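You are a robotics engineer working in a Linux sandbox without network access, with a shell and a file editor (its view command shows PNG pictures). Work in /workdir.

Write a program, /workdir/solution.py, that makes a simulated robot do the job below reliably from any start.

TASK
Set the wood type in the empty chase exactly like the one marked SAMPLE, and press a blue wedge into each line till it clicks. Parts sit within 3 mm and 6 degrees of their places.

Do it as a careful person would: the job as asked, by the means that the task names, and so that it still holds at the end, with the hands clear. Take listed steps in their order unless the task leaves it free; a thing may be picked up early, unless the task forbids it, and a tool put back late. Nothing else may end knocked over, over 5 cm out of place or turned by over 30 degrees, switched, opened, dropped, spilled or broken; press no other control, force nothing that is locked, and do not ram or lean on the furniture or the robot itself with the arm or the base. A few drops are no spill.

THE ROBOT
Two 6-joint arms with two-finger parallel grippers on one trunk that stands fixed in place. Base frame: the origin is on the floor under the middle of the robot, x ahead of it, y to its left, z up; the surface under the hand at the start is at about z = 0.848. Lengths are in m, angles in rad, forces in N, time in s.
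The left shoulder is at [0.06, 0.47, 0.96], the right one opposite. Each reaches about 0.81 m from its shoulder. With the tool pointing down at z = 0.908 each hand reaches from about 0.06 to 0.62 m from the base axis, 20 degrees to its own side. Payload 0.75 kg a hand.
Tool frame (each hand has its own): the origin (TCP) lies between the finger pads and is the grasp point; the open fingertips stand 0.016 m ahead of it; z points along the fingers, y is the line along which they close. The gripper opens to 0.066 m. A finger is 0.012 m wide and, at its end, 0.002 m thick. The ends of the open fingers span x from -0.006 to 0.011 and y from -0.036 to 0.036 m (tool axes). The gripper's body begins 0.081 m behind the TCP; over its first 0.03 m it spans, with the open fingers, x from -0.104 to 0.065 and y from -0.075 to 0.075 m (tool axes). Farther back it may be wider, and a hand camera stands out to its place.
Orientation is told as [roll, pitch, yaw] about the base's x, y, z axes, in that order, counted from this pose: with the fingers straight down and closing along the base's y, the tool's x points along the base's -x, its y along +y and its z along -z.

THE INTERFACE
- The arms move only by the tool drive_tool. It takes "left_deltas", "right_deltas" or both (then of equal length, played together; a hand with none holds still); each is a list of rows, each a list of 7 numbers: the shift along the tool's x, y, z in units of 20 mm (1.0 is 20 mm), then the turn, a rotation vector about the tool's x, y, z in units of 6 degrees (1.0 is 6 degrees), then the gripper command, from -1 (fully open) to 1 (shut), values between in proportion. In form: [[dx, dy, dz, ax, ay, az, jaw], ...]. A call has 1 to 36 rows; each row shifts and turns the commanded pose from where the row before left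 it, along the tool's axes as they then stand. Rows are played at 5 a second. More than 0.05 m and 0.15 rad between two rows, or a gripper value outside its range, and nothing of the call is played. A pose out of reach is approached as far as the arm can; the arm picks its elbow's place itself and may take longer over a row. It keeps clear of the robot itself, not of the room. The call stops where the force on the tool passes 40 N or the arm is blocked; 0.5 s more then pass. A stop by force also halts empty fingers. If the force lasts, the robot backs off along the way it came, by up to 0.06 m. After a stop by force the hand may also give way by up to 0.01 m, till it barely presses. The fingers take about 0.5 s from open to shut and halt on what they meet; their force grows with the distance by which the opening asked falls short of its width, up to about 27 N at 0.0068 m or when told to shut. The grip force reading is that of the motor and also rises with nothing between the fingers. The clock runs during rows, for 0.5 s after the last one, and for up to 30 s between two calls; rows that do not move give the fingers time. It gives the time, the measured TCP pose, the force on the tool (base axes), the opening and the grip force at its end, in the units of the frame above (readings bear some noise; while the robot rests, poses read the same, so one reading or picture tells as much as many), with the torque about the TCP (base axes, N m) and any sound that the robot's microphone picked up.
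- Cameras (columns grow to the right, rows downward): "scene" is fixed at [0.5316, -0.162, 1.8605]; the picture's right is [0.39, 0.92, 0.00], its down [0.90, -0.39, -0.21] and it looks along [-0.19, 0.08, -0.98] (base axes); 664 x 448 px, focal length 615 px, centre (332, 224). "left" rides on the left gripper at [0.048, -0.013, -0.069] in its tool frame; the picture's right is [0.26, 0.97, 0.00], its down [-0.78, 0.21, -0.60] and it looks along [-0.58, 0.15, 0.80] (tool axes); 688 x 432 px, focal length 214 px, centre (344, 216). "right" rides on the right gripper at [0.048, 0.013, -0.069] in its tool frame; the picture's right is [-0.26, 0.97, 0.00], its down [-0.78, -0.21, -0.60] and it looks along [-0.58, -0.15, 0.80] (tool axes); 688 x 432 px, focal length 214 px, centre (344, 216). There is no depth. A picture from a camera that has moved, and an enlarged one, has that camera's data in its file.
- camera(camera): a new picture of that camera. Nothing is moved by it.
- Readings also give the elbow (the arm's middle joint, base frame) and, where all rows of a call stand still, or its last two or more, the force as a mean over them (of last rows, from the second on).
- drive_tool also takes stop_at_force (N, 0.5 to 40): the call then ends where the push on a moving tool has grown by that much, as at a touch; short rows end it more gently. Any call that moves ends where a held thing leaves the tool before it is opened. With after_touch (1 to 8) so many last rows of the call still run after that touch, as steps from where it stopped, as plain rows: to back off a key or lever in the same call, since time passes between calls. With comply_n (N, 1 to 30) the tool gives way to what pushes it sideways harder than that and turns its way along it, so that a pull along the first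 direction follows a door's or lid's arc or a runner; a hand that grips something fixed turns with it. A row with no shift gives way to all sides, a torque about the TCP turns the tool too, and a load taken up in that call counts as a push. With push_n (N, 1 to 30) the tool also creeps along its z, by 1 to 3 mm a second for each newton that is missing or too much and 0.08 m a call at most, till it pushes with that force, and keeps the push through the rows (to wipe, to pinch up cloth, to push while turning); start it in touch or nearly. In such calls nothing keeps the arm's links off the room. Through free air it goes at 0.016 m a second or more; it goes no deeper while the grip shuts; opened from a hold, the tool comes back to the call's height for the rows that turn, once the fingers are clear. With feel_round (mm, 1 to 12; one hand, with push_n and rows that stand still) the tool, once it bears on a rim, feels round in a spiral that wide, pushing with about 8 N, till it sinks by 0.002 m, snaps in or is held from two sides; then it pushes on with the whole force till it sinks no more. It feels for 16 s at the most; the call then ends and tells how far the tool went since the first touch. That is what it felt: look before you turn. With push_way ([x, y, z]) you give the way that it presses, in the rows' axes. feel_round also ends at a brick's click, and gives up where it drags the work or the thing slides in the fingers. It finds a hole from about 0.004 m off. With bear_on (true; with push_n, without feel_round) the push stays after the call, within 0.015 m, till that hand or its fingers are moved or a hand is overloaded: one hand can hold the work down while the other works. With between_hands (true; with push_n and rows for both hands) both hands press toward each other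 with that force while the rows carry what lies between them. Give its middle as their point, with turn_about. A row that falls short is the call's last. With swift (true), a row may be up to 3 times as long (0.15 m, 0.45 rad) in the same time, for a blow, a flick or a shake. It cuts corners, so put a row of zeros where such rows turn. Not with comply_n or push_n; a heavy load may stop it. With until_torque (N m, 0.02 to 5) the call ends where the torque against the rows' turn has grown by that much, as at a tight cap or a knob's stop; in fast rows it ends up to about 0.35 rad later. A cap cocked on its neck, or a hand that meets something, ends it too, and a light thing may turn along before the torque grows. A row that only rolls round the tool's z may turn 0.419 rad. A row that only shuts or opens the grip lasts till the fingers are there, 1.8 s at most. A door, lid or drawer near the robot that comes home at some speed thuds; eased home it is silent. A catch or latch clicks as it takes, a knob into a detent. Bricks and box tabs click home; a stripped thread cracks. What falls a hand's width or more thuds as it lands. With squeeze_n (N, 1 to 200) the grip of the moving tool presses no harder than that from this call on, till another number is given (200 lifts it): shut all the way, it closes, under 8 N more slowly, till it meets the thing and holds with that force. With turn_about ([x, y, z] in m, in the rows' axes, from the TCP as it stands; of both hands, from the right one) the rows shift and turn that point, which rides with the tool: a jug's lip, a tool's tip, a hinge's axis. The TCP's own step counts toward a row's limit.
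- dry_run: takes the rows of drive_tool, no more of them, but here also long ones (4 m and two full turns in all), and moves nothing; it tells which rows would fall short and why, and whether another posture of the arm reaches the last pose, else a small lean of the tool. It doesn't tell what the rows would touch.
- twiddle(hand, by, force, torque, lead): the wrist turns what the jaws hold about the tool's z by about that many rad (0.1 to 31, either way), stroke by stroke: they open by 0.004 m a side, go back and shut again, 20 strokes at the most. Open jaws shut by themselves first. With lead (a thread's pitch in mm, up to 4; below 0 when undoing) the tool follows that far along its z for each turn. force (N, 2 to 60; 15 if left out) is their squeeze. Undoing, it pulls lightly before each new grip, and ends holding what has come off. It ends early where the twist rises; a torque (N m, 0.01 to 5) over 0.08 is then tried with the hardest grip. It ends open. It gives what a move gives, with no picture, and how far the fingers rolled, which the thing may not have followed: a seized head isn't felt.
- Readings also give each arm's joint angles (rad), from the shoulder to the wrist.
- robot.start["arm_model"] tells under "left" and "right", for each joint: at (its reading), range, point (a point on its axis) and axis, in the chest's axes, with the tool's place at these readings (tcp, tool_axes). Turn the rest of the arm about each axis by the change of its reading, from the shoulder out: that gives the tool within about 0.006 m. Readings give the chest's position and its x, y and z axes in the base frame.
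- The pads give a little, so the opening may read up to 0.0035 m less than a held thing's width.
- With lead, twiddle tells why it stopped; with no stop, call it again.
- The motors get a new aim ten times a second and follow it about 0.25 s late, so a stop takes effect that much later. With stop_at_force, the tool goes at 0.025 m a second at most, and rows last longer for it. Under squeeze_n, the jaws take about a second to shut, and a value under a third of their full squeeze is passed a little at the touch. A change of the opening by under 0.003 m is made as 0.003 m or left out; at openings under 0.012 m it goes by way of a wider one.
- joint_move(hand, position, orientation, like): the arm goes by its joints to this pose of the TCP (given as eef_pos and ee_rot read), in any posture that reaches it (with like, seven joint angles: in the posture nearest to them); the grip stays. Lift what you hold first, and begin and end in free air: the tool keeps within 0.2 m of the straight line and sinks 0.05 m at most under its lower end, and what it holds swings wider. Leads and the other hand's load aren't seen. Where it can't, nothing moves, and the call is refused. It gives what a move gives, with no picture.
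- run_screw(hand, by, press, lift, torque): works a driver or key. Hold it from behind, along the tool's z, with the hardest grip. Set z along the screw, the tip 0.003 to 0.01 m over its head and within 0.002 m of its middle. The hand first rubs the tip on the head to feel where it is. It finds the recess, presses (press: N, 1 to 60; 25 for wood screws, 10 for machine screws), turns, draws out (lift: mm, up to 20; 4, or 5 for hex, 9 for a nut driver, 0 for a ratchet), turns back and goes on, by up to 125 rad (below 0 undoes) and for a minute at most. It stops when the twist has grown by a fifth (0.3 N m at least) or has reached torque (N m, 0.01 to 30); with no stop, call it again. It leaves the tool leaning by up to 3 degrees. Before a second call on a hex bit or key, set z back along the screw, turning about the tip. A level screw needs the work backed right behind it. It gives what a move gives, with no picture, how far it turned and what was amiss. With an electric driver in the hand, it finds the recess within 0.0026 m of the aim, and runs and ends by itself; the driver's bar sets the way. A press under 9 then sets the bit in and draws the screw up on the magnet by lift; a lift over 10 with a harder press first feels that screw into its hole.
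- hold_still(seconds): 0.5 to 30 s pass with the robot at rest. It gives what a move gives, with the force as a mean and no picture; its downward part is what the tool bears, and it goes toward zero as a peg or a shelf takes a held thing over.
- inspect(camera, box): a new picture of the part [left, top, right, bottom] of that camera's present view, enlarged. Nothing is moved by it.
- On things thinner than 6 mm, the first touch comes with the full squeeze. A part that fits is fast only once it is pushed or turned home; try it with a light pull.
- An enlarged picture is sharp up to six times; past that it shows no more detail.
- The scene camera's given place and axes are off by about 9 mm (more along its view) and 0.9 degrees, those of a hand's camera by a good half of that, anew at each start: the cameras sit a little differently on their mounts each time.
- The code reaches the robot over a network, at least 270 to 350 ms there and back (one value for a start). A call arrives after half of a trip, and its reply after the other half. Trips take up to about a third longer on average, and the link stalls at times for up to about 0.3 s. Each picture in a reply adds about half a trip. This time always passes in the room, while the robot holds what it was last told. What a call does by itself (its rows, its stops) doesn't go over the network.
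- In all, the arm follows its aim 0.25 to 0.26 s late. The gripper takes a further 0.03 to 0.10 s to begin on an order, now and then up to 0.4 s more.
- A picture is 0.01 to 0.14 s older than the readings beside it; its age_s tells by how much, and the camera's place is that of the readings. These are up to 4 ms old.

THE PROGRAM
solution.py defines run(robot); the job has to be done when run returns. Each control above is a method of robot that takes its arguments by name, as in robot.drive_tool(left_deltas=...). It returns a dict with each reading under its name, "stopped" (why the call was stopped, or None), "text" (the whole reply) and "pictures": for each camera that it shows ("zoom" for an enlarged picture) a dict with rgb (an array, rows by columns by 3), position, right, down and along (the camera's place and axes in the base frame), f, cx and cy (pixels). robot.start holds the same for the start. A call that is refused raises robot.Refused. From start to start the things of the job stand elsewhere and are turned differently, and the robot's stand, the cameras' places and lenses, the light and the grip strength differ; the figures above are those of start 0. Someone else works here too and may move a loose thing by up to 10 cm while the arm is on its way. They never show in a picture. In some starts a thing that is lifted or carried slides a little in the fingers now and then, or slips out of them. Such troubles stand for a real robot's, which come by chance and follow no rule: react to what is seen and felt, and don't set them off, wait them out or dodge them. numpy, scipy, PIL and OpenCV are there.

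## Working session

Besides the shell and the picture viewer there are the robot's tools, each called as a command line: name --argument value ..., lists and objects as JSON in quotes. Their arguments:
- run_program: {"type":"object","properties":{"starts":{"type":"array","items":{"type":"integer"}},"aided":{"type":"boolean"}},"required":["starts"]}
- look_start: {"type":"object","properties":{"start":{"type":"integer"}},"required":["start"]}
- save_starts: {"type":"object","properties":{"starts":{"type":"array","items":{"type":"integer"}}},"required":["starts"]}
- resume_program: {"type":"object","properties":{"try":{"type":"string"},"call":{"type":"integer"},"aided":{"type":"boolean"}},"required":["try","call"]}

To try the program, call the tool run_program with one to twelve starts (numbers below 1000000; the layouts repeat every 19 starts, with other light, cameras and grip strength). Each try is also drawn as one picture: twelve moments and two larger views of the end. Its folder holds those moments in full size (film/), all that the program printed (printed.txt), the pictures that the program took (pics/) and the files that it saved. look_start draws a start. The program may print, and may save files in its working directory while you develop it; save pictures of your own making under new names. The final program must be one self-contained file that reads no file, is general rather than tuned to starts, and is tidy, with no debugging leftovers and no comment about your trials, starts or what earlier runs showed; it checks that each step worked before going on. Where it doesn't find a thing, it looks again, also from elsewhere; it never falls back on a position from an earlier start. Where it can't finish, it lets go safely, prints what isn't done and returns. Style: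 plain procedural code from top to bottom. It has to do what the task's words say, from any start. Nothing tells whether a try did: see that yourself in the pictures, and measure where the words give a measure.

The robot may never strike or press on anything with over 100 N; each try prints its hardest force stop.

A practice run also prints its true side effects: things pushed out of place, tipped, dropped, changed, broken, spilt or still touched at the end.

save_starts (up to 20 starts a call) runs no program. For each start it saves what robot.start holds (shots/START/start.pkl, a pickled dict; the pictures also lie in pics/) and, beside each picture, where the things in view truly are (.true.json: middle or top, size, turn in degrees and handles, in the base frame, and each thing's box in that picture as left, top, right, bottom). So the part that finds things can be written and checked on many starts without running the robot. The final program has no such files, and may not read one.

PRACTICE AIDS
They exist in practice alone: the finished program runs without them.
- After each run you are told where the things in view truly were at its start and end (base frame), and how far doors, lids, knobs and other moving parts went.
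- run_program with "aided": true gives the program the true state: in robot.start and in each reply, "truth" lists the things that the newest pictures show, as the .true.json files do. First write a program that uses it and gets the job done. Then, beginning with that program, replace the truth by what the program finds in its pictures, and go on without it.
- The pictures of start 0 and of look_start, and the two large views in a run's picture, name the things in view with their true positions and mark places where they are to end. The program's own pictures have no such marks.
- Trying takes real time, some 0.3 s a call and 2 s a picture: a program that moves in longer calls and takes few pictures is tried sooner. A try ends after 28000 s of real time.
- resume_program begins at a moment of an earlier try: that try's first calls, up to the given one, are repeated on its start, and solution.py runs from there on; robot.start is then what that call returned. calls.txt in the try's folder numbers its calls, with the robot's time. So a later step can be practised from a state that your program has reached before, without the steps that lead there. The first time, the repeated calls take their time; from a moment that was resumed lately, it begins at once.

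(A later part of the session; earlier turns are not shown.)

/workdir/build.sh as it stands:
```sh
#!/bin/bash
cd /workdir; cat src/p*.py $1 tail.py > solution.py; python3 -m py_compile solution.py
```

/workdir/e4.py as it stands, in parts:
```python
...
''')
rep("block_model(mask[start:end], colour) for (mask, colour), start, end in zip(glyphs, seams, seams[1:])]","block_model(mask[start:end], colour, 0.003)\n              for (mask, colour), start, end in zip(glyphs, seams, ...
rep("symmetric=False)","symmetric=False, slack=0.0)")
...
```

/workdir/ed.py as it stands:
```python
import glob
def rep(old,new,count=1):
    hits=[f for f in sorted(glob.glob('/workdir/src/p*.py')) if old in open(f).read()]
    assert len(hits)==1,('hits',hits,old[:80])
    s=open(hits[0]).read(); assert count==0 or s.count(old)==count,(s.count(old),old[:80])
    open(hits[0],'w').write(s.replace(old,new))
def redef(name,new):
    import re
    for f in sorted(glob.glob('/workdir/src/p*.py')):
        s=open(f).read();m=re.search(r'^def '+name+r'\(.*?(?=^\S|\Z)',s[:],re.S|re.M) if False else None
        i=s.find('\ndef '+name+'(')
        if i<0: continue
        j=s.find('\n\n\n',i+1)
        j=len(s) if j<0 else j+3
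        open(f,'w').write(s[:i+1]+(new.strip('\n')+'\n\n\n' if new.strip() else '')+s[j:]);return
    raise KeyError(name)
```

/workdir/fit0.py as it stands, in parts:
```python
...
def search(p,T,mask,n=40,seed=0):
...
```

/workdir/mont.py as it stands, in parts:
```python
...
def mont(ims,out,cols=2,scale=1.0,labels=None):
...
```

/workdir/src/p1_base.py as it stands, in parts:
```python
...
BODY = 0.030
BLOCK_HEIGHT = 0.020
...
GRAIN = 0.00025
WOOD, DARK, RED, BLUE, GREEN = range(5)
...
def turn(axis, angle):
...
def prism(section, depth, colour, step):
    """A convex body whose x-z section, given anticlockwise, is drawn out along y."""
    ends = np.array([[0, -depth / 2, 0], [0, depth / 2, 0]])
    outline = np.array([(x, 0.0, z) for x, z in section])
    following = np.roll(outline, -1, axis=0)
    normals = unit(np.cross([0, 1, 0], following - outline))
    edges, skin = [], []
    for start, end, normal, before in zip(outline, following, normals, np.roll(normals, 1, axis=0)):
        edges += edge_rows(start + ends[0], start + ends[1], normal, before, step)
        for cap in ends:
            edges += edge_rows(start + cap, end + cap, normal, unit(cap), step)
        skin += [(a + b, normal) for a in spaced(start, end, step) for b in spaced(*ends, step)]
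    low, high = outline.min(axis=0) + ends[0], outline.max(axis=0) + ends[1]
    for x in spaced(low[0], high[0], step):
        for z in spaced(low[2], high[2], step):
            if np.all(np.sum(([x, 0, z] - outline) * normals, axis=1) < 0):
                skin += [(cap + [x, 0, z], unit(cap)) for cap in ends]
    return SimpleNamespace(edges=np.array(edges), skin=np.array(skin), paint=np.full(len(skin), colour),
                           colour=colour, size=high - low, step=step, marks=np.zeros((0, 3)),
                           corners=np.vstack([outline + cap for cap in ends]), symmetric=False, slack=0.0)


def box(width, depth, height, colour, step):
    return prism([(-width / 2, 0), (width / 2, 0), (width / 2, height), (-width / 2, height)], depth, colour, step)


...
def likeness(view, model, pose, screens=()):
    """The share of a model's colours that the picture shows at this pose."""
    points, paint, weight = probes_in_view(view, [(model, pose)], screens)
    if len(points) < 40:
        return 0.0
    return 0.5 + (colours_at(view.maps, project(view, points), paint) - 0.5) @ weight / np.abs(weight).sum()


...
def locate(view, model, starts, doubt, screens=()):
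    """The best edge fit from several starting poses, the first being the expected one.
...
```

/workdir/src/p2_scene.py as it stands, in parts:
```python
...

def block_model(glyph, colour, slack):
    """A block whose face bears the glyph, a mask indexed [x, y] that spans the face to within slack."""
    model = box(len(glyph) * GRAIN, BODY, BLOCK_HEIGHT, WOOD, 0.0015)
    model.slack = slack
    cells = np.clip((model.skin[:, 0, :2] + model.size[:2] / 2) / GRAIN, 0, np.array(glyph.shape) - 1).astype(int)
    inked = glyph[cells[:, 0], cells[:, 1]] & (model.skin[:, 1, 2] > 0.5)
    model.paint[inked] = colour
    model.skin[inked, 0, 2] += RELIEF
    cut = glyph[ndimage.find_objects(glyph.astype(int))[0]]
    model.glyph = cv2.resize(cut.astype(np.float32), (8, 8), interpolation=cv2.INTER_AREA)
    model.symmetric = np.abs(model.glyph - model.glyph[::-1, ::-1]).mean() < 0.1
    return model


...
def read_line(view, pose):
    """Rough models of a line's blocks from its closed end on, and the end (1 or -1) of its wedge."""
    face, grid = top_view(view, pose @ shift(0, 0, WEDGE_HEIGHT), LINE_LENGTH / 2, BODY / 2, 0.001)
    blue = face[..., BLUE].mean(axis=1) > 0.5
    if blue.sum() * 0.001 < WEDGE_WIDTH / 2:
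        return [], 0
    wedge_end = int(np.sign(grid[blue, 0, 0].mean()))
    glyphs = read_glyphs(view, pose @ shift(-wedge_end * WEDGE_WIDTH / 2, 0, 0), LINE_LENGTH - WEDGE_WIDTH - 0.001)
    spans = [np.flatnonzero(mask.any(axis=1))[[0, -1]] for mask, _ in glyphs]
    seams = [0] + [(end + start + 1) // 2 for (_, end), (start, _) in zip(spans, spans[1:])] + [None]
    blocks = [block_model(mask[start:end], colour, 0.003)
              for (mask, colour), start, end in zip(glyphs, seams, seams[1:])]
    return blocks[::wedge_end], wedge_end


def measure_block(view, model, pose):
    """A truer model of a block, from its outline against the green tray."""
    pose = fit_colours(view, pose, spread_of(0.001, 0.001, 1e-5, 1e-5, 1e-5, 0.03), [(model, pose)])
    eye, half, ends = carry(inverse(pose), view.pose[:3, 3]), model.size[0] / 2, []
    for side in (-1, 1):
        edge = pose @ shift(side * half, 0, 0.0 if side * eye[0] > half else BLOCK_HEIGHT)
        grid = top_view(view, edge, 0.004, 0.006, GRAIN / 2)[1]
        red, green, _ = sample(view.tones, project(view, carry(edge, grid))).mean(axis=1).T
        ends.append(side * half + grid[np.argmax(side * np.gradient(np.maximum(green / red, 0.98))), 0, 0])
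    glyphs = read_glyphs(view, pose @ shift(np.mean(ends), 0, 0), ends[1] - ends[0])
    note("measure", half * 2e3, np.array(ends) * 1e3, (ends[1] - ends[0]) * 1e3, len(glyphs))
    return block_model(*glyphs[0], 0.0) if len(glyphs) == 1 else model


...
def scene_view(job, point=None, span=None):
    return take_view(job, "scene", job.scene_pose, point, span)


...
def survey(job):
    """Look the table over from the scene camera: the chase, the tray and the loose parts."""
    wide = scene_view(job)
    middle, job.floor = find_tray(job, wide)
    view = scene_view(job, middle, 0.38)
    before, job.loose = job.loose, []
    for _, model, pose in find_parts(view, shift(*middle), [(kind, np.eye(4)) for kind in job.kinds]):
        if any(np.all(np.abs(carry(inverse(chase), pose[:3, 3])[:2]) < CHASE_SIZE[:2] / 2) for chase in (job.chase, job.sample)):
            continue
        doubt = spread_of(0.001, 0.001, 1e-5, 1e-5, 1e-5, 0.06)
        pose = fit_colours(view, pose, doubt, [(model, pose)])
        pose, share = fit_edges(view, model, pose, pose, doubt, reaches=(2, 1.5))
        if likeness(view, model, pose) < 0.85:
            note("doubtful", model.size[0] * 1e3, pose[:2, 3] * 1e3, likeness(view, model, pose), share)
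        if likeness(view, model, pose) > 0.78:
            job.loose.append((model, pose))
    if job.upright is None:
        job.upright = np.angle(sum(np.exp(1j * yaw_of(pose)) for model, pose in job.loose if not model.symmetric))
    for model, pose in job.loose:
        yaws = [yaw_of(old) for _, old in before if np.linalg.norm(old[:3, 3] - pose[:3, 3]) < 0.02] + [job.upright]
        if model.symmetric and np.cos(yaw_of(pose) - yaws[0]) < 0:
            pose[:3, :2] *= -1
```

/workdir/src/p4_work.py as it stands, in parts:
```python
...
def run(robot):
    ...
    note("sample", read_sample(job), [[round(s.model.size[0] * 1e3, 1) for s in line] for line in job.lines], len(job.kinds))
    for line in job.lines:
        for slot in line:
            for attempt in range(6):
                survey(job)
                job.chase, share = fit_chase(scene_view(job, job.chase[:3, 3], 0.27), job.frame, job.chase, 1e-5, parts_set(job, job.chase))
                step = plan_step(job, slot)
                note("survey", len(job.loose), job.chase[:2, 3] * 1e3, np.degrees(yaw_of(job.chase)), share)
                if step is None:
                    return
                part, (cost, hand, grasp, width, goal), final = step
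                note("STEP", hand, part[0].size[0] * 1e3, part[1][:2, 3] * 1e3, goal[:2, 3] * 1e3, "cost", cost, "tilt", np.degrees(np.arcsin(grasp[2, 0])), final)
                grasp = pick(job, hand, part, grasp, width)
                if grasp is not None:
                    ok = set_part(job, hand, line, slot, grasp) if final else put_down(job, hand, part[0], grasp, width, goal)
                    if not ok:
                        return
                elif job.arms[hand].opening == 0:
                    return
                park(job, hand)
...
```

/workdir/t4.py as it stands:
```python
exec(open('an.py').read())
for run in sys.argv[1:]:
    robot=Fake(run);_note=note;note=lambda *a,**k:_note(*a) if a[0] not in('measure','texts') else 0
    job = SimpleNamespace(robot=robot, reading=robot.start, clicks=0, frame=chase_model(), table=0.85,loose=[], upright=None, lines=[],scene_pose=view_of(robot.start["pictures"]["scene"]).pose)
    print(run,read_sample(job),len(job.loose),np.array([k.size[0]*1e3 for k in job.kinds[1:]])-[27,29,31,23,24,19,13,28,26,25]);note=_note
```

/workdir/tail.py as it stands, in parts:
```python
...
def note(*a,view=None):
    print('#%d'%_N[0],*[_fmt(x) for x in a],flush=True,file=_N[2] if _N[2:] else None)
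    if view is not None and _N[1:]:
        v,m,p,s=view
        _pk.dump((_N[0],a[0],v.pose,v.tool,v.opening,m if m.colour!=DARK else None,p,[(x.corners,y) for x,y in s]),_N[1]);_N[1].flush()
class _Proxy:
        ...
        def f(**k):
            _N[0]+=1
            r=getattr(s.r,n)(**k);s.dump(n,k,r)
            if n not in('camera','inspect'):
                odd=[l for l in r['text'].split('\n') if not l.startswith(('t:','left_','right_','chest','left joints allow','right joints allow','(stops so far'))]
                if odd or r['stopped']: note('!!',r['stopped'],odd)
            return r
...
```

```bash
cd /workdir && cat > e5.py <<'EOF'
from ed import *
rep('''def block_model(glyph, colour, slack):
    """A block whose face bears the glyph, a mask indexed [x, y] that spans the face to within slack."""
    model = box(len(glyph) * GRAIN, BODY, BLOCK_HEIGHT, WOOD, 0.0015)
    model.slack = slack
''','''def block_model(glyph, colour, width=None):
    """A block whose face bears the glyph, a mask indexed [x, y]. Without a width its outline is rough."""
    model = box(width or len(glyph) * GRAIN, BODY, BLOCK_HEIGHT, WOOD, 0.0015)
    model.slack = 0.0 if width else 0.003
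''')
rep("block_model(mask[start:end], colour, 0.003)\n              for","block_model(mask[start:end], colour) for")
rep("block_model(*glyphs[0], 0.0)","block_model(*glyphs[0], ends[1] - ends[0])")
EOF
python3 e5.py; cat >> t4.py <<'EOF'
    if len(sys.argv)==2: mont([robot.last[-3]['rgb'][:,:,::-1],robot.last[-2]['rgb'][:,:,::-1]],'v/f.png',2)
EOF
python3 t4.py 009_start0 009_start10; python3 t4.py 009_start10
```

```text
009_start0 True 19 [-0.12 -0.25  0.12  0.12 -0.12 -0.12  0.25  0.12  0.38 -0.12]
009_start10 True 19 [-0.25 -0.25 -0.12 -0.12 -0.25 -0.25  0.13  1.88  0.25 -0.12]
009_start10 True 19 [-0.25 -0.25 -0.12 -0.12 -0.25 -0.25  0.13  1.88  0.25 -0.12]
```

View /workdir/v/f.png

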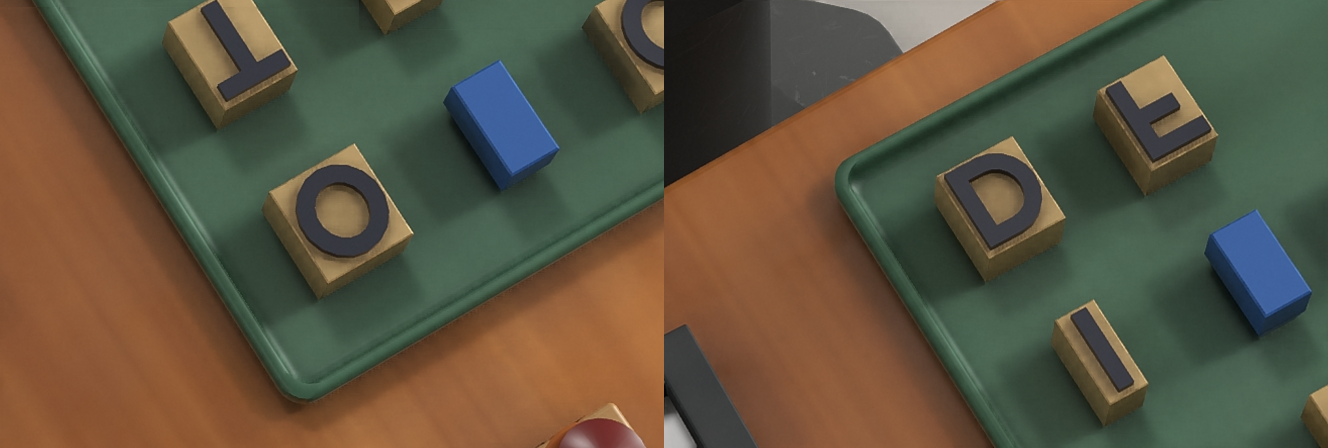

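```bash
cd /workdir && cat > e6.py <<'EOF'
from ed import *
rep('''    model.symmetric = np.abs(model.glyph - model.glyph[::-1, ::-1]).mean() < 0.1
''','''    model.symmetric = np.abs(model.glyph - np.rot90(model.glyph, 2)).mean() < 0.1
    model.squarish = np.abs(model.glyph - np.rot90(model.glyph)).mean() < 0.15 and abs(model.size[0] - BODY) < 0.005
''')
rep("symmetric=False, slack=0.0)","symmetric=False, squarish=False, slack=0.0)")
rep('''        if likeness(view, model, pose) < 0.85:
''','''        if model.squarish:
            close = scene_view(job, pose[:3, 3], 0.1)
            fits = [locate(close, model, [pose @ turn("z", quarter)], doubt) for quarter in (0, np.pi / 2)]
            note("squarish", [fit[1:] for fit in fits])
            pose = max(fits, key=lambda fit: fit[1] + 2 * fit[2])[0]
        if likeness(view, model, pose) < 0.85:
''')
rep('''                if step is None:
                    return
''','''                if step is None:
                    note("NO STEP")
                    return
''')
EOF
python3 e6.py; python3 t4.py 009_start0 009_start10; ./build.sh
```

```text
#9 squarish ((0.84 0.97) (0.62 0.90))
009_start0 True 19 [-0.12 -0.25  0.12  0.12 -0.12 -0.12  0.25  0.25  0.38 -0.12]
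#28 squarish ((0.54 0.87) (0.76 0.97))
009_start10 True 19 [-0.25 -0.25 -0.12 -0.12 -0.25 -0.25  0.13  0.12  0.25 -0.12]
```

run_program --starts '[1,2,3,4,5,6]'

```text
start 1: the program ran to its end; ended at 36 s after 29 calls; force stops 0; side effects: none; picture: runs/010_start1/film.png
truly, at the start (base frame, m): empty type chase middle [0.41, -0.261, 0.86], turned 167.0 degrees; letter c block middle [0.491, 0.025, 0.867], turned -88.0 degrees; letter r block middle [0.38, 0.022, 0.867], turned -88.0 degrees; letter a block middle [0.489, 0.133, 0.867], turned -88.0 degrees; letter f block middle [0.436, 0.023, 0.867], turned -88.0 degrees; letter t block middle [0.377, 0.13, 0.867], turned -88.0 degrees; diamond ornament block middle [0.437, -0.031, 0.867], turned -88.0 degrees; letter f block middle [0.325, -0.034, 0.867], turned -88.0 degrees; letter a block middle [0.49, 0.079, 0.867], turned -88.0 degrees; letter i block middle [0.382, -0.086, 0.867], turned -88.0 degrees; letter r block middle [0.433, 0.131, 0.867], turned -88.0 degrees; diamond ornament block middle [0.378, 0.076, 0.867], turned -88.0 degrees; letter t block middle [0.438, -0.085, 0.867], turned -88.0 degrees; letter o block middle [0.494, -0.083, 0.867], turned -88.0 degrees; letter d block middle [0.327, -0.088, 0.867], turned -88.0 degrees; letter a block middle [0.322, 0.074, 0.867], turned -88.0 degrees
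truly, at the end (base frame, m): empty type chase middle [0.41, -0.261, 0.86], turned 167.0 degrees; letter c block middle [0.491, 0.025, 0.867], turned -88.0 degrees; letter r block middle [0.38, 0.022, 0.867], turned -88.0 degrees; letter a block middle [0.489, 0.133, 0.867], turned -88.0 degrees; letter f block middle [0.436, 0.023, 0.867], turned -88.0 degrees; letter t block middle [0.377, 0.13, 0.867], turned -88.0 degrees; diamond ornament block middle [0.437, -0.031, 0.867], turned -88.0 degrees; letter f block middle [0.325, -0.034, 0.867], turned -88.0 degrees; letter a block middle [0.49, 0.079, 0.867], turned -88.0 degrees; letter i block middle [0.382, -0.086, 0.867], turned -88.0 degrees; letter r block middle [0.433, 0.131, 0.867], turned -88.0 degrees; diamond ornament block middle [0.378, 0.076, 0.867], turned -88.0 degrees; letter t block middle [0.438, -0.085, 0.867], turned -88.0 degrees; letter o block middle [0.494, -0.083, 0.867], turned -88.0 degrees; letter d block middle [0.327, -0.088, 0.867], turned -88.0 degrees; letter a block middle [0.322, 0.074, 0.867], turned -88.0 degrees

start 2: the program ran to its end; ended at 565 s after 356 calls; force stops 1, the hardest at 40 N; side effects: ty fair0 is still touched; picture: runs/010_start2/film.png
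truly, at the start (base frame, m): empty type chase middle [0.436, -0.095, 0.86], turned -96.0 degrees; letter c block middle [0.5, 0.235, 0.867], turned -83.0 degrees; letter r block middle [0.389, 0.221, 0.867], turned -83.0 degrees; letter a block middle [0.486, 0.342, 0.867], turned -83.0 degrees; letter f block middle [0.444, 0.228, 0.867], turned -83.0 degrees; letter t block middle [0.375, 0.328, 0.867], turned -83.0 degrees; diamond ornament block middle [0.451, 0.175, 0.867], turned -83.0 degrees; letter f block middle [0.34, 0.16, 0.867], turned -83.0 degrees; letter a block middle [0.493, 0.289, 0.867], turned -83.0 degrees; letter i block middle [0.403, 0.114, 0.867], turned -83.0 degrees; letter r block middle [0.43, 0.335, 0.867], turned -83.0 degrees; diamond ornament block middle [0.382, 0.274, 0.867], turned -83.0 degrees; letter t block middle [0.458, 0.121, 0.867], turned -83.0 degrees; letter o block middle [0.514, 0.128, 0.867], turned -83.0 degrees; letter d block middle [0.347, 0.107, 0.867], turned -83.0 degrees; letter a block middle [0.326, 0.267, 0.867], turned -83.0 degrees
truly, at the end (base frame, m): empty type chase middle [0.437, -0.094, 0.86], turned -96.0 degrees; letter c block middle [0.482, -0.162, 0.868], turned -96.0 degrees; letter r block middle [0.485, -0.134, 0.868], turned -96.0 degrees; letter a block middle [0.486, 0.342, 0.867], turned -83.0 degrees; letter f block middle [0.444, 0.228, 0.867], turned -83.0 degrees; letter t block middle [0.493, -0.054, 0.868], turned -96.0 degrees; diamond ornament block middle [0.347, 0.105, 0.899], turned -98.0 degrees; letter f block middle [0.49, -0.077, 0.868], turned -96.0 degrees; letter a block middle [0.488, -0.104, 0.868], turned -96.0 degrees; letter i block middle [0.403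, 0.113, 0.867], turned -83.0 degrees; letter r block middle [0.43, 0.335, 0.867], turned -83.0 degrees; diamond ornament block middle [0.348, 0.104, 0.867], turned -98.0 degrees; letter t block middle [0.458, 0.121, 0.867], turned -83.0 degrees; letter o block middle [0.514, 0.128, 0.867], turned -83.0 degrees; letter d block middle [0.336, 0.217, 0.867], turned -82.0 degrees; letter a block middle [0.326, 0.267, 0.867], turned -83.0 degrees

start 3: the program ran to its end; ended at 833 s after 514 calls; force stops 1, the hardest at 40 N; side effects: ty fair0 is still touched; picture: runs/010_start3/film.png
truly, at the start (base frame, m): empty type chase middle [0.421, -0.158, 0.855], turned -84.0 degrees; letter c block middle [0.585, 0.127, 0.862], turned -97.0 degrees; letter r block middle [0.474, 0.14, 0.862], turned -97.0 degrees; letter a block middle [0.598, 0.234, 0.862], turned -97.0 degrees; letter f block middle [0.53, 0.134, 0.862], turned -97.0 degrees; letter t block middle [0.487, 0.248, 0.862], turned -97.0 degrees; diamond ornament block middle [0.523, 0.08, 0.862], turned -97.0 degrees; letter f block middle [0.412, 0.093, 0.862], turned -97.0 degrees; letter a block middle [0.592, 0.181, 0.862], turned -97.0 degrees; letter i block middle [0.461, 0.033, 0.862], turned -97.0 degrees; letter r block middle [0.542, 0.241, 0.862], turned -97.0 degrees; diamond ornament block middle [0.48, 0.194, 0.862], turned -97.0 degrees; letter t block middle [0.517, 0.026, 0.862], turned -97.0 degrees; letter o block middle [0.572, 0.02, 0.862], turned -97.0 degrees; letter d block middle [0.406, 0.04, 0.862], turned -97.0 degrees; letter a block middle [0.425, 0.201, 0.862], turned -97.0 degrees
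truly, at the end (base frame, m): empty type chase middle [0.421, -0.158, 0.855], turned -84.0 degrees; letter c block middle [0.479, -0.214, 0.863], turned -84.0 degrees; letter r block middle [0.476, -0.186, 0.863], turned -84.0 degrees; letter a block middle [0.598, 0.234, 0.862], turned -97.0 degrees; letter f block middle [0.426, -0.203, 0.863], turned -84.0 degrees; letter t block middle [0.487, 0.247, 0.862], turned -97.0 degrees; diamond ornament block middle [0.415, -0.1, 0.9], turned -84.0 degrees; letter f block middle [0.47, -0.13, 0.863], turned -84.0 degrees; letter a block middle [0.423, -0.176, 0.863], turned -84.0 degrees; letter i block middle [0.421, -0.154, 0.863], turned -84.0 degrees; letter r block middle [0.418, -0.133, 0.863], turned -84.0 degrees; diamond ornament block middle [0.428, -0.224, 0.863], turned -84.0 degrees; letter t block middle [0.468, -0.106, 0.863], turned -84.0 degrees; letter o block middle [0.573, 0.019, 0.862], turned -97.0 degrees; letter d block middle [0.406, 0.039, 0.862], turned -97.0 degrees; letter a block middle [0.473, -0.157, 0.863], turned -84.0 degrees

start 4: the program ran to its end; ended at 36 s after 29 calls; force stops 0; side effects: none; picture: runs/010_start4/film.png
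truly, at the start (base frame, m): empty type chase middle [0.391, -0.113, 0.86], turned -90.0 degrees; letter c block middle [0.494, 0.151, 0.867], turned -92.0 degrees; letter r block middle [0.382, 0.155, 0.867], turned -92.0 degrees; letter a block middle [0.497, 0.259, 0.867], turned -92.0 degrees; letter f block middle [0.438, 0.153, 0.867], turned -92.0 degrees; letter t block middle [0.385, 0.263, 0.867], turned -92.0 degrees; diamond ornament block middle [0.436, 0.099, 0.867], turned -92.0 degrees; letter f block middle [0.324, 0.103, 0.867], turned -92.0 degrees; letter a block middle [0.496, 0.205, 0.867], turned -92.0 degrees; letter i block middle [0.378, 0.047, 0.867], turned -92.0 degrees; letter r block middle [0.441, 0.261, 0.867], turned -92.0 degrees; diamond ornament block middle [0.384, 0.209, 0.867], turned -92.0 degrees; letter t block middle [0.434, 0.045, 0.867], turned -92.0 degrees; letter o block middle [0.49, 0.043, 0.867], turned -92.0 degrees; letter d block middle [0.322, 0.049, 0.867], turned -92.0 degrees; letter a block middle [0.328, 0.211, 0.867], turned -92.0 degrees
truly, at the end (base frame, m): empty type chase middle [0.391, -0.113, 0.86], turned -90.0 degrees; letter c block middle [0.494, 0.151, 0.867], turned -92.0 degrees; letter r block middle [0.382, 0.155, 0.867], turned -92.0 degrees; letter a block middle [0.497, 0.259, 0.867], turned -92.0 degrees; letter f block middle [0.438, 0.153, 0.867], turned -92.0 degrees; letter t block middle [0.385, 0.263, 0.867], turned -92.0 degrees; diamond ornament block middle [0.436, 0.099, 0.867], turned -92.0 degrees; letter f block middle [0.324, 0.103, 0.867], turned -92.0 degrees; letter a block middle [0.496, 0.205, 0.867], turned -92.0 degrees; letter i block middle [0.378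, 0.047, 0.867], turned -92.0 degrees; letter r block middle [0.441, 0.261, 0.867], turned -92.0 degrees; diamond ornament block middle [0.384, 0.209, 0.867], turned -92.0 degrees; letter t block middle [0.434, 0.045, 0.867], turned -92.0 degrees; letter o block middle [0.49, 0.043, 0.867], turned -92.0 degrees; letter d block middle [0.322, 0.049, 0.867], turned -92.0 degrees; letter a block middle [0.328, 0.211, 0.867], turned -92.0 degrees

start 5: the program ran to its end; ended at 1060 s after 685 calls; force stops 0; side effects: none; picture: runs/010_start5/film.png
truly, at the start (base frame, m): empty type chase middle [0.367, -0.256, 0.865], turned -81.0 degrees; letter c block middle [0.492, 0.051, 0.873], turned -86.0 degrees; letter r block middle [0.38, 0.044, 0.873], turned -86.0 degrees; letter a block middle [0.484, 0.159, 0.873], turned -86.0 degrees; letter f block middle [0.436, 0.048, 0.873], turned -86.0 degrees; letter t block middle [0.372, 0.151, 0.873], turned -86.0 degrees; diamond ornament block middle [0.439, -0.006, 0.873], turned -86.0 degrees; letter f block middle [0.328, -0.014, 0.873], turned -86.0 degrees; letter a block middle [0.488, 0.105, 0.873], turned -86.0 degrees; letter i block middle [0.387, -0.064, 0.873], turned -86.0 degrees; letter r block middle [0.428, 0.155, 0.873], turned -86.0 degrees; diamond ornament block middle [0.376, 0.097, 0.873], turned -86.0 degrees; letter t block middle [0.443, -0.06, 0.873], turned -86.0 degrees; letter o block middle [0.499, -0.056, 0.873], turned -86.0 degrees; letter d block middle [0.332, -0.068, 0.873], turned -86.0 degrees; letter a block middle [0.32, 0.093, 0.873], turned -86.0 degrees
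truly, at the end (base frame, m): empty type chase middle [0.367, -0.256, 0.865], turned -81.0 degrees; letter c block middle [0.428, -0.31, 0.874], turned -81.0 degrees; letter r block middle [0.423, -0.282, 0.874], turned -81.0 degrees; letter a block middle [0.313, -0.247, 0.874], turned -81.0 degrees; letter f block middle [0.374, -0.301, 0.874], turned -81.0 degrees; letter t block middle [0.326, -0.328, 0.874], turned -81.0 degrees; diamond ornament block middle [0.378, -0.322, 0.874], turned -81.0 degrees; letter f block middle [0.414, -0.225, 0.874], turned -81.0 degrees; letter a block middle [0.37, -0.274, 0.874], turned -81.0 degrees; letter i block middle [0.367, -0.253, 0.874], turned -81.0 degrees; letter r block middle [0.363, -0.232, 0.874], turned -81.0 degrees; diamond ornament block middle [0.359, -0.208, 0.874], turned -81.0 degrees; letter t block middle [0.411, -0.201, 0.874], turned -81.0 degrees; letter o block middle [0.322, -0.302, 0.874], turned -81.0 degrees; letter d block middle [0.317, -0.275, 0.874], turned -81.0 degrees; letter a block middle [0.419, -0.252, 0.874], turned -81.0 degrees

start 6: the program ran to its end; ended at 36 s after 29 calls; force stops 0; side effects: none; picture: runs/010_start6/film.png
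truly, at the start (base frame, m): empty type chase middle [0.355, -0.112, 0.864], turned -95.0 degrees; letter c block middle [0.472, 0.171, 0.872], turned -91.0 degrees; letter r block middle [0.36, 0.172, 0.872], turned -91.0 degrees; letter a block middle [0.473, 0.279, 0.872], turned -91.0 degrees; letter f block middle [0.416, 0.172, 0.872], turned -91.0 degrees; letter t block middle [0.361, 0.28, 0.872], turned -91.0 degrees; diamond ornament block middle [0.416, 0.118, 0.872], turned -91.0 degrees; letter f block middle [0.304, 0.119, 0.872], turned -91.0 degrees; letter a block middle [0.473, 0.225, 0.872], turned -91.0 degrees; letter i block middle [0.359, 0.064, 0.872], turned -91.0 degrees; letter r block middle [0.417, 0.28, 0.872], turned -91.0 degrees; diamond ornament block middle [0.361, 0.226, 0.872], turned -91.0 degrees; letter t block middle [0.415, 0.064, 0.872], turned -91.0 degrees; letter o block middle [0.471, 0.063, 0.872], turned -91.0 degrees; letter d block middle [0.303, 0.065, 0.872], turned -91.0 degrees; letter a block middle [0.305, 0.227, 0.872], turned -91.0 degrees
truly, at the end (base frame, m): empty type chase middle [0.355, -0.112, 0.864], turned -95.0 degrees; letter c block middle [0.472, 0.171, 0.872], turned -91.0 degrees; letter r block middle [0.36, 0.172, 0.872], turned -91.0 degrees; letter a block middle [0.473, 0.279, 0.872], turned -91.0 degrees; letter f block middle [0.416, 0.172, 0.872], turned -91.0 degrees; letter t block middle [0.361, 0.28, 0.872], turned -91.0 degrees; diamond ornament block middle [0.416, 0.118, 0.872], turned -91.0 degrees; letter f block middle [0.304, 0.119, 0.872], turned -91.0 degrees; letter a block middle [0.473, 0.225, 0.872], turned -91.0 degrees; letter i block middle [0.359,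 0.064, 0.872], turned -91.0 degrees; letter r block middle [0.417, 0.28, 0.872], turned -91.0 degrees; diamond ornament block middle [0.361, 0.226, 0.872], turned -91.0 degrees; letter t block middle [0.415, 0.064, 0.872], turned -91.0 degrees; letter o block middle [0.471, 0.063, 0.872], turned -91.0 degrees; letter d block middle [0.303, 0.065, 0.872], turned -91.0 degrees; letter a block middle [0.305, 0.227, 0.872], turned -91.0 degrees
```

```bash
cd /workdir; cat > sm.py <<'EOF'
import sys,glob,re,numpy as np
np.set_printoptions(precision=1,suppress=True,linewidth=170)
S={}
for f in sorted(glob.glob('/workdir/runs/'+sys.argv[1]+'*/notes.txt')):
    L=open(f).read().split('\n');print('==',f.split('/')[3],'steps',sum('STEP' in l for l in L),'snap at',[L[i+1].split()[1] for i,l in enumerate(L) if 'snap' in l])
    for l in L:
        w=l.split()
        if len(w)<2: continue
        m=re.search(r'\[(.*?)\]',l)
        if m and w[1] in('hover','dip','wall','level','slid','RESULT','at','put','held','relaxed'): S.setdefault(w[1],[]).append([float(x) for x in m.group(1).split()])
        bad=w[1] in('sight','held') and (float(w[-2])<0.62 or float(w[-1])<0.82)
        if w[1]=='held' and (np.abs(S['held'][-1][:3]).max()>2.5 or abs(S['held'][-1][4])>60): bad=True
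        if bad or (w[1]=='!!' and 'snap' not in l) or w[1].isupper() and w[1] not in('STEP','RESULT'): print('  ',l[:150])
if len(sys.argv)>2:
  for k,v in S.items():
    v=np.array(v);print(k.ljust(7),len(v),'mean',v.mean(0)[:3],'sd',v.std(0),'min',v.min(0)[:3],'max',v.max(0)[:3])
EOF
python3 sm.py 010 1; grep -h -E 'texts|measure|doubt' runs/010_start1/notes.txt; grep -h press runs/010_start[25]/notes.txt
```

```text
== 010_start1 steps 0 snap at []
== 010_start2 steps 15 snap at []
   #70 held left 27.13 [2.2 0.4 -3.7 0.4 -0.5 0.8] 0.98 0.91
   #245 held left 23.88 [-0.6 0.3 -1.4 1.7 64.4 -3.9] 0.91 0.97
   #288 held left 16.00 [-0.2 0.5 -2.6 -1.8 129.5 0.7] 0.91 0.97
   #319 !! stopped in row 2 (right hand): the force on the tool passed its limit at 40 N (the readings are from after the stop); the commanded pose is no
   #320 !! None (stops so far: 1, the hardest at 40 N)
   #321 !! None (stops so far: 1, the hardest at 40 N)
   #322 !! None (stops so far: 1, the hardest at 40 N)
   #325 !! None (stops so far: 1, the hardest at 40 N)
   #330 !! None (stops so far: 1, the hardest at 40 N)
   #332 !! None (stops so far: 1, the hardest at 40 N)
   #333 !! None (stops so far: 1, the hardest at 40 N)
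   #334 !! None (stops so far: 1, the hardest at 40 N)
   #335 !! None (stops so far: 1, the hardest at 40 N)
   #337 !! None (stops so far: 1, the hardest at 40 N)
   #339 !! None (stops so far: 1, the hardest at 40 N)
   #340 !! None (stops so far: 1, the hardest at 40 N)
   #341 !! None (stops so far: 1, the hardest at 40 N)
   #342 !! None (stops so far: 1, the hardest at 40 N)
   #343 !! None (stops so far: 1, the hardest at 40 N)
   #348 !! None (stops so far: 1, the hardest at 40 N)
   #350 !! None (stops so far: 1, the hardest at 40 N)
   #351 !! None (stops so far: 1, the hardest at 40 N)
   #352 !! None (stops so far: 1, the hardest at 40 N)
   #353 !! None (stops so far: 1, the hardest at 40 N)
   #355 !! None (stops so far: 1, the hardest at 40 N)
   #356 held left 18.88 [0.7 0.3 -0.7 -4.3 -24.4 -0.9] 0.88 0.72
   #356 held left 18.88 [3.1 -1.2 -4.6 -0.4 113.6 -0.8] 0.85 0.80
== 010_start3 steps 20 snap at []
   #59 held left 27.50 [-0.9 1.1 2.0 -4.3 60.5 0.7] 0.90 0.88
   #264 !! stopped in row 2 (right hand): the force on the tool passed its limit at 40 N (the readings are from after the stop); the commanded pose is no
   #265 !! None (stops so far: 1, the hardest at 40 N)
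   #266 !! None (stops so far: 1, the hardest at 40 N)
   #267 !! None (stops so far: 1, the hardest at 40 N)
   #270 !! None (stops so far: 1, the hardest at 40 N)
   #275 !! None (stops so far: 1, the hardest at 40 N)
   #277 !! None (stops so far: 1, the hardest at 40 N)
   #278 !! None (stops so far: 1, the hardest at 40 N)
   #279 !! None (stops so far: 1, the hardest at 40 N)
   #280 !! None (stops so far: 1, the hardest at 40 N)
   #281 !! None (stops so far: 1, the hardest at 40 N)
   #283 !! None (stops so far: 1, the hardest at 40 N)
   #285 !! None (stops so far: 1, the hardest at 40 N)
   #286 !! None (stops so far: 1, the hardest at 40 N)
   #287 !! None (stops so far: 1, the hardest at 40 N)
   #288 !! None (stops so far: 1, the hardest at 40 N)
   #289 !! None (stops so far: 1, the hardest at 40 N)
   #294 !! None (stops so far: 1, the hardest at 40 N)
   #296 !! None (stops so far: 1, the hardest at 40 N)
   #297 !! None (stops so far: 1, the hardest at 40 N)
   #298 !! None (stops so far: 1, the hardest at 40 N)
   #299 !! None (stops so far: 1, the hardest at 40 N)
   #300 !! None (stops so far: 1, the hardest at 40 N)
   #301 !! None (stops so far: 1, the hardest at 40 N)
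   #302 !! None (stops so far: 1, the hardest at 40 N)
   #304 !! None (stops so far: 1, the hardest at 40 N)
   #307 !! None (stops so far: 1, the hardest at 40 N)
   #308 !! None (stops so far: 1, the hardest at 40 N)
   #309 !! None (stops so far: 1, the hardest at 40 N)
   #310 !! None (stops so far: 1, the hardest at 40 N)
   #311 !! None (stops so far: 1, the hardest at 40 N)
   #312 !! None (stops so far: 1, the hardest at 40 N)
   #313 !! None (stops so far: 1, the hardest at 40 N)
   #314 !! None (stops so far: 1, the hardest at 40 N)
   #315 !! None (stops so far: 1, the hardest at 40 N)
   #316 !! None (stops so far: 1, the hardest at 40 N)
   #319 !! None (stops so far: 1, the hardest at 40 N)
   #324 !! None (stops so far: 1, the hardest at 40 N)
   #326 !! None (stops so far: 1, the hardest at 40 N)
   #327 !! None (stops so far: 1, the hardest at 40 N)
   #328 !! None (stops so far: 1, the hardest at 40 N)
   #329 !! None (stops so far: 1, the hardest at 40 N)
   #330 !! None (stops so far: 1, the hardest at 40 N)
   #331 held left 23.88 [-2.4 0.2 0.6 -1.6 76.1 -2.6] 0.80 0.85
   #332 !! None (stops so far: 1, the hardest at 40 N)
   #333 held left 23.88 [-1.2 0.3 2.7 -0.8 6.7 0.3] 0.75 0.91
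   #334 !! None (stops so far: 1, the hardest at 40 N)
   #335 !! None (stops so far: 1, the hardest at 40 N)
   #336 !! None (stops so far: 1, the hardest at 40 N)
   #337 !! None (stops so far: 1, the hardest at 40 N)
   #338 !! None (stops so far: 1, the hardest at 40 N)
   #339 !! None (stops so far: 1, the hardest at 40 N)
   #344 !! None (stops so far: 1, the hardest at 40 N)
   #346 !! None (stops so far: 1, the hardest at 40 N)
   #347 !! None (stops so far: 1, the hardest at 40 N)
   #348 !! None (stops so far: 1, the hardest at 40 N)
   #349 !! None (stops so far: 1, the hardest at 40 N)
   #351 !! None (stops so far: 1, the hardest at 40 N)
   #354 !! None (stops so far: 1, the hardest at 40 N)
   #355 !! None (stops so far: 1, the hardest at 40 N)
   #356 !! None (stops so far: 1, the hardest at 40 N)
   #357 !! None (stops so far: 1, the hardest at 40 N)
   #358 !! None (stops so far: 1, the hardest at 40 N)
   #359 !! None (stops so far: 1, the hardest at 40 N)
   #360 !! None (stops so far: 1, the hardest at 40 N)
   #363 !! None (stops so far: 1, the hardest at 40 N)
   #368 !! None (stops so far: 1, the hardest at 40 N)
   #369 !! None (stops so far: 1, the hardest at 40 N)
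   #371 !! None (stops so far: 1, the hardest at 40 N)
   #372 !! None (stops so far: 1, the hardest at 40 N)
   #373 !! None (stops so far: 1, the hardest at 40 N)
   #374 !! None (stops so far: 1, the hardest at 40 N)
   #376 !! None (stops so far: 1, the hardest at 40 N)
   #378 !! None (stops so far: 1, the hardest at 40 N)
   #379 !! None (stops so far: 1, the hardest at 40 N)
   #380 !! None (stops so far: 1, the hardest at 40 N)
   #381 !! None (stops so far: 1, the hardest at 40 N)
   #382 !! None (stops so far: 1, the hardest at 40 N)
   #383 !! None (stops so far: 1, the hardest at 40 N)
   #388 !! None (stops so far: 1, the hardest at 40 N)
   #390 !! None (stops so far: 1, the hardest at 40 N)
   #391 !! None (stops so far: 1, the hardest at 40 N)
   #392 !! None (stops so far: 1, the hardest at 40 N)
   #393 !! None (stops so far: 1, the hardest at 40 N)
   #394 !! None (stops so far: 1, the hardest at 40 N)
   #395 !! None (stops so far: 1, the hardest at 40 N)
   #397 !! None (stops so far: 1, the hardest at 40 N)
   #400 !! None (stops so far: 1, the hardest at 40 N)
   #401 !! None (stops so far: 1, the hardest at 40 N)
   #402 !! None (stops so far: 1, the hardest at 40 N)
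   #403 !! None (stops so far: 1, the hardest at 40 N)
   #404 !! None (stops so far: 1, the hardest at 40 N)
   #405 !! None (stops so far: 1, the hardest at 40 N)
   #406 !! None (stops so far: 1, the hardest at 40 N)
   #409 !! None (stops so far: 1, the hardest at 40 N)
   #414 !! None (stops so far: 1, the hardest at 40 N)
   #416 !! None (stops so far: 1, the hardest at 40 N)
   #417 !! None (stops so far: 1, the hardest at 40 N)
   #418 !! None (stops so far: 1, the hardest at 40 N)
   #419 !! None (stops so far: 1, the hardest at 40 N)
   #420 !! None (stops so far: 1, the hardest at 40 N)
   #421 !! None (stops so far: 1, the hardest at 40 N)
   #422 !! None (stops so far: 1, the hardest at 40 N)
   #424 !! None (stops so far: 1, the hardest at 40 N)
   #427 !! None (stops so far: 1, the hardest at 40 N)
   #428 !! None (stops so far: 1, the hardest at 40 N)
   #429 !! None (stops so far: 1, the hardest at 40 N)
   #430 !! None (stops so far: 1, the hardest at 40 N)
   #431 !! None (stops so far: 1, the hardest at 40 N)
   #432 !! None (stops so far: 1, the hardest at 40 N)
   #433 !! None (stops so far: 1, the hardest at 40 N)
   #435 sight right 13.50 blur 2.05 [6.8 0.4 0.3 0.1 -1.0 15.3] 0.55 0.74
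   #436 !! None (stops so far: 1, the hardest at 40 N)
   #441 !! None (stops so far: 1, the hardest at 40 N)
   #443 !! None (stops so far: 1, the hardest at 40 N)
   #444 !! None (stops so far: 1, the hardest at 40 N)
   #445 !! None (stops so far: 1, the hardest at 40 N)
   #446 !! None (stops so far: 1, the hardest at 40 N)
   #448 !! None (stops so far: 1, the hardest at 40 N)
   #450 !! None (stops so far: 1, the hardest at 40 N)
   #451 !! None (stops so far: 1, the hardest at 40 N)
   #452 !! None (stops so far: 1, the hardest at 40 N)
   #453 !! None (stops so far: 1, the hardest at 40 N)
   #454 !! None (stops so far: 1, the hardest at 40 N)
   #459 !! None (stops so far: 1, the hardest at 40 N)
   #461 !! None (stops so far: 1, the hardest at 40 N)
   #462 !! None (stops so far: 1, the hardest at 40 N)
   #463 !! None (stops so far: 1, the hardest at 40 N)
   #464 !! None (stops so far: 1, the hardest at 40 N)
   #465 !! None (stops so far: 1, the hardest at 40 N)
   #466 !! None (stops so far: 1, the hardest at 40 N)
   #467 !! None (stops so far: 1, the hardest at 40 N)
   #469 !! None (stops so far: 1, the hardest at 40 N)
   #472 !! None (stops so far: 1, the hardest at 40 N)
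   #473 !! None (stops so far: 1, the hardest at 40 N)
   #474 !! None (stops so far: 1, the hardest at 40 N)
   #475 !! None (stops so far: 1, the hardest at 40 N)
   #476 !! None (stops so far: 1, the hardest at 40 N)
   #477 !! None (stops so far: 1, the hardest at 40 N)
   #478 !! None (stops so far: 1, the hardest at 40 N)
   #481 !! None (stops so far: 1, the hardest at 40 N)
   #486 !! None (stops so far: 1, the hardest at 40 N)
   #488 !! None (stops so far: 1, the hardest at 40 N)
   #489 !! None (stops so far: 1, the hardest at 40 N)
   #490 !! None (stops so far: 1, the hardest at 40 N)
   #491 !! None (stops so far: 1, the hardest at 40 N)
   #493 !! None (stops so far: 1, the hardest at 40 N)
   #495 !! None (stops so far: 1, the hardest at 40 N)
   #496 !! None (stops so far: 1, the hardest at 40 N)
   #497 !! None (stops so far: 1, the hardest at 40 N)
   #498 !! None (stops so far: 1, the hardest at 40 N)
   #499 !! None (stops so far: 1, the hardest at 40 N)
   #504 !! None (stops so far: 1, the hardest at 40 N)
   #506 !! None (stops so far: 1, the hardest at 40 N)
   #507 !! None (stops so far: 1, the hardest at 40 N)
   #508 !! None (stops so far: 1, the hardest at 40 N)
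   #509 !! None (stops so far: 1, the hardest at 40 N)
   #510 !! None (stops so far: 1, the hardest at 40 N)
   #512 !! None (stops so far: 1, the hardest at 40 N)
   #514 held right 20.00 [1.6 -0.5 -2.2 2.6 28.2 -8.2] 0.55 0.87
   #514 held right 20.00 [1.6 -0.4 -2.3 3.2 33.4 -9.5] 0.55 0.87
== 010_start4 steps 0 snap at []
== 010_start5 steps 25 snap at ['press12', 'press16', 'press8']
   #670 held right 16.00 [-0.1 0.0 0.1 0.8 67.2 -3.3] 1.00 1.00
== 010_start6 steps 0 snap at []
at      60 mean [ 0.2 -0.  -0.2] sd [0.6 0.8 0.8 2.9 2.6 2.5] min [-1.3 -1.5 -3.1] max [1.5 1.4 1.5]
held    122 mean [-0.2 -0.2  0.1] sd [ 0.8  0.5  1.   1.6 25.3  4.2] min [-2.4 -1.5 -4.6] max [3.1 1.1 2.7]
put     24 mean [ 0.7  0.9 -0.1] sd [0.6 0.6 1.1 2.8 3.3 3. ] min [-0.7 -0.1 -2.8] max [2.7 2.2 2.1]
hover   36 mean [ 6.9 -3.  16.3] sd [2.7 0.7 0.7 3.1 2.7 2.7] min [-0.2 -5.3 14.5] max [ 9.4 -1.7 18. ]
dip     36 mean [ 7.6 -3.2  7.3] sd [3.  0.9 1.5 3.2 3.4 2.8] min [-0.6 -4.9  4.1] max [10.3 -0.5 10.3]
wall    36 mean [7.1 0.1 6.2] sd [3.  0.6 1.1 3.8 2.9 3. ] min [-1.9 -2.3  3.8] max [9.9 0.9 8.2]
level   36 mean [7.3 0.4 1.9] sd [3.  0.5 0.9 3.  2.5 2.4] min [-0.8 -0.8 -0. ] max [9.7 1.4 3.9]
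slid    31 mean [0.2 0.2 0.2] sd [1.6 0.5 1.4 3.  3.2 3. ] min [-1.1 -0.9 -2.3] max [7.6 1.5 4.9]
RESULT  35 mean [-0.1  0.  -0.3] sd [0.7 0.2 0.6 4.6 3.9 6.8] min [-3.6 -0.6 -2.5] max [0.8 0.3 0.8]
relaxed 5 mean [ 0.2  0.6 -1.2] sd [0.6 0.5 1.2 3.  1.5 2.9] min [-0.5  0.  -2.7] max [1.  1.3 0.8]
#20 texts (((1 2 3 4 5 0) -1) ((6 4 3 7 2 6 0) -1) ((5 8 9 3 10 0) -1))
#23 doubtful 31.25 [335.8 85.2] 0.84 0.80
#23 doubtful 24.50 [391.0 140.1] 0.83 0.79
#23 doubtful 23.25 [337.2 -23.2] 0.84 0.88
#23 doubtful 31.25 [446.8 140.0] 0.80 0.66
#24 measure 24.50 [-14.5 12.9] 27.38 1
#25 measure 31.25 [-15.9 13.2] 29.12 1
#26 measure 31.25 [-15.8 15.5] 31.25 1
#27 measure 23.25 [-12.0 11.9] 23.88 1
#28 measure 24.50 [-12.2 12.0] 24.25 1
#29 measure 18.75 [-9.5 9.8] 19.25 1
#315 press4 [0.7 1.0 0.8 -3.9 2.1 4.2] (0.80 -0.20 13.60)
#316 press8 [0.7 0.9 0.9 -5.6 3.2 1.1] (8.90 8.20 19.50)
#317 press12 [0.8 0.8 0.8 -3.9 3.1 0.2] (3.90 1.70 25.90)
#318 press16 [0.7 0.7 0.8 -3.9 3.1 0.2] (10.60 6.30 31.90)
#319 press20 [1.0 0.9 0.8 -3.8 4.1 2.2] (-0.90 -1.70 1.40)
#232 press4 [0.3 0.5 0.4 -1.8 1.5 -0.6] (5.10 2.90 12.00)
#233 press8 [0.2 0.5 0.2 -0.8 1.6 -0.8] (10.80 3.90 19.30)
#234 press12 [0.3 0.2 -0.9 3.1 1.9 -1.7] (10.40 3.80 21.10)
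#461 press4 [0.0 0.6 -0.1 -1.4 2.2 0.6] (0.00 0.30 10.70)
#462 press8 [0.2 0.5 -0.2 -1.4 2.2 0.6] (-1.40 -1.10 16.50)
#463 press12 [0.5 0.6 -0.1 -4.1 4.1 -5.0] (-1.00 -3.60 23.90)
#464 press16 [0.5 0.3 -1.1 -4.0 2.1 -4.0] (4.00 0.70 25.40)
#678 press4 [-0.1 1.5 -1.6 -5.5 -1.3 -2.9] (-2.20 -1.20 4.70)
#679 press8 [-0.4 1.4 -2.7 -1.3 -1.1 -5.5] (9.20 6.00 10.50)
```

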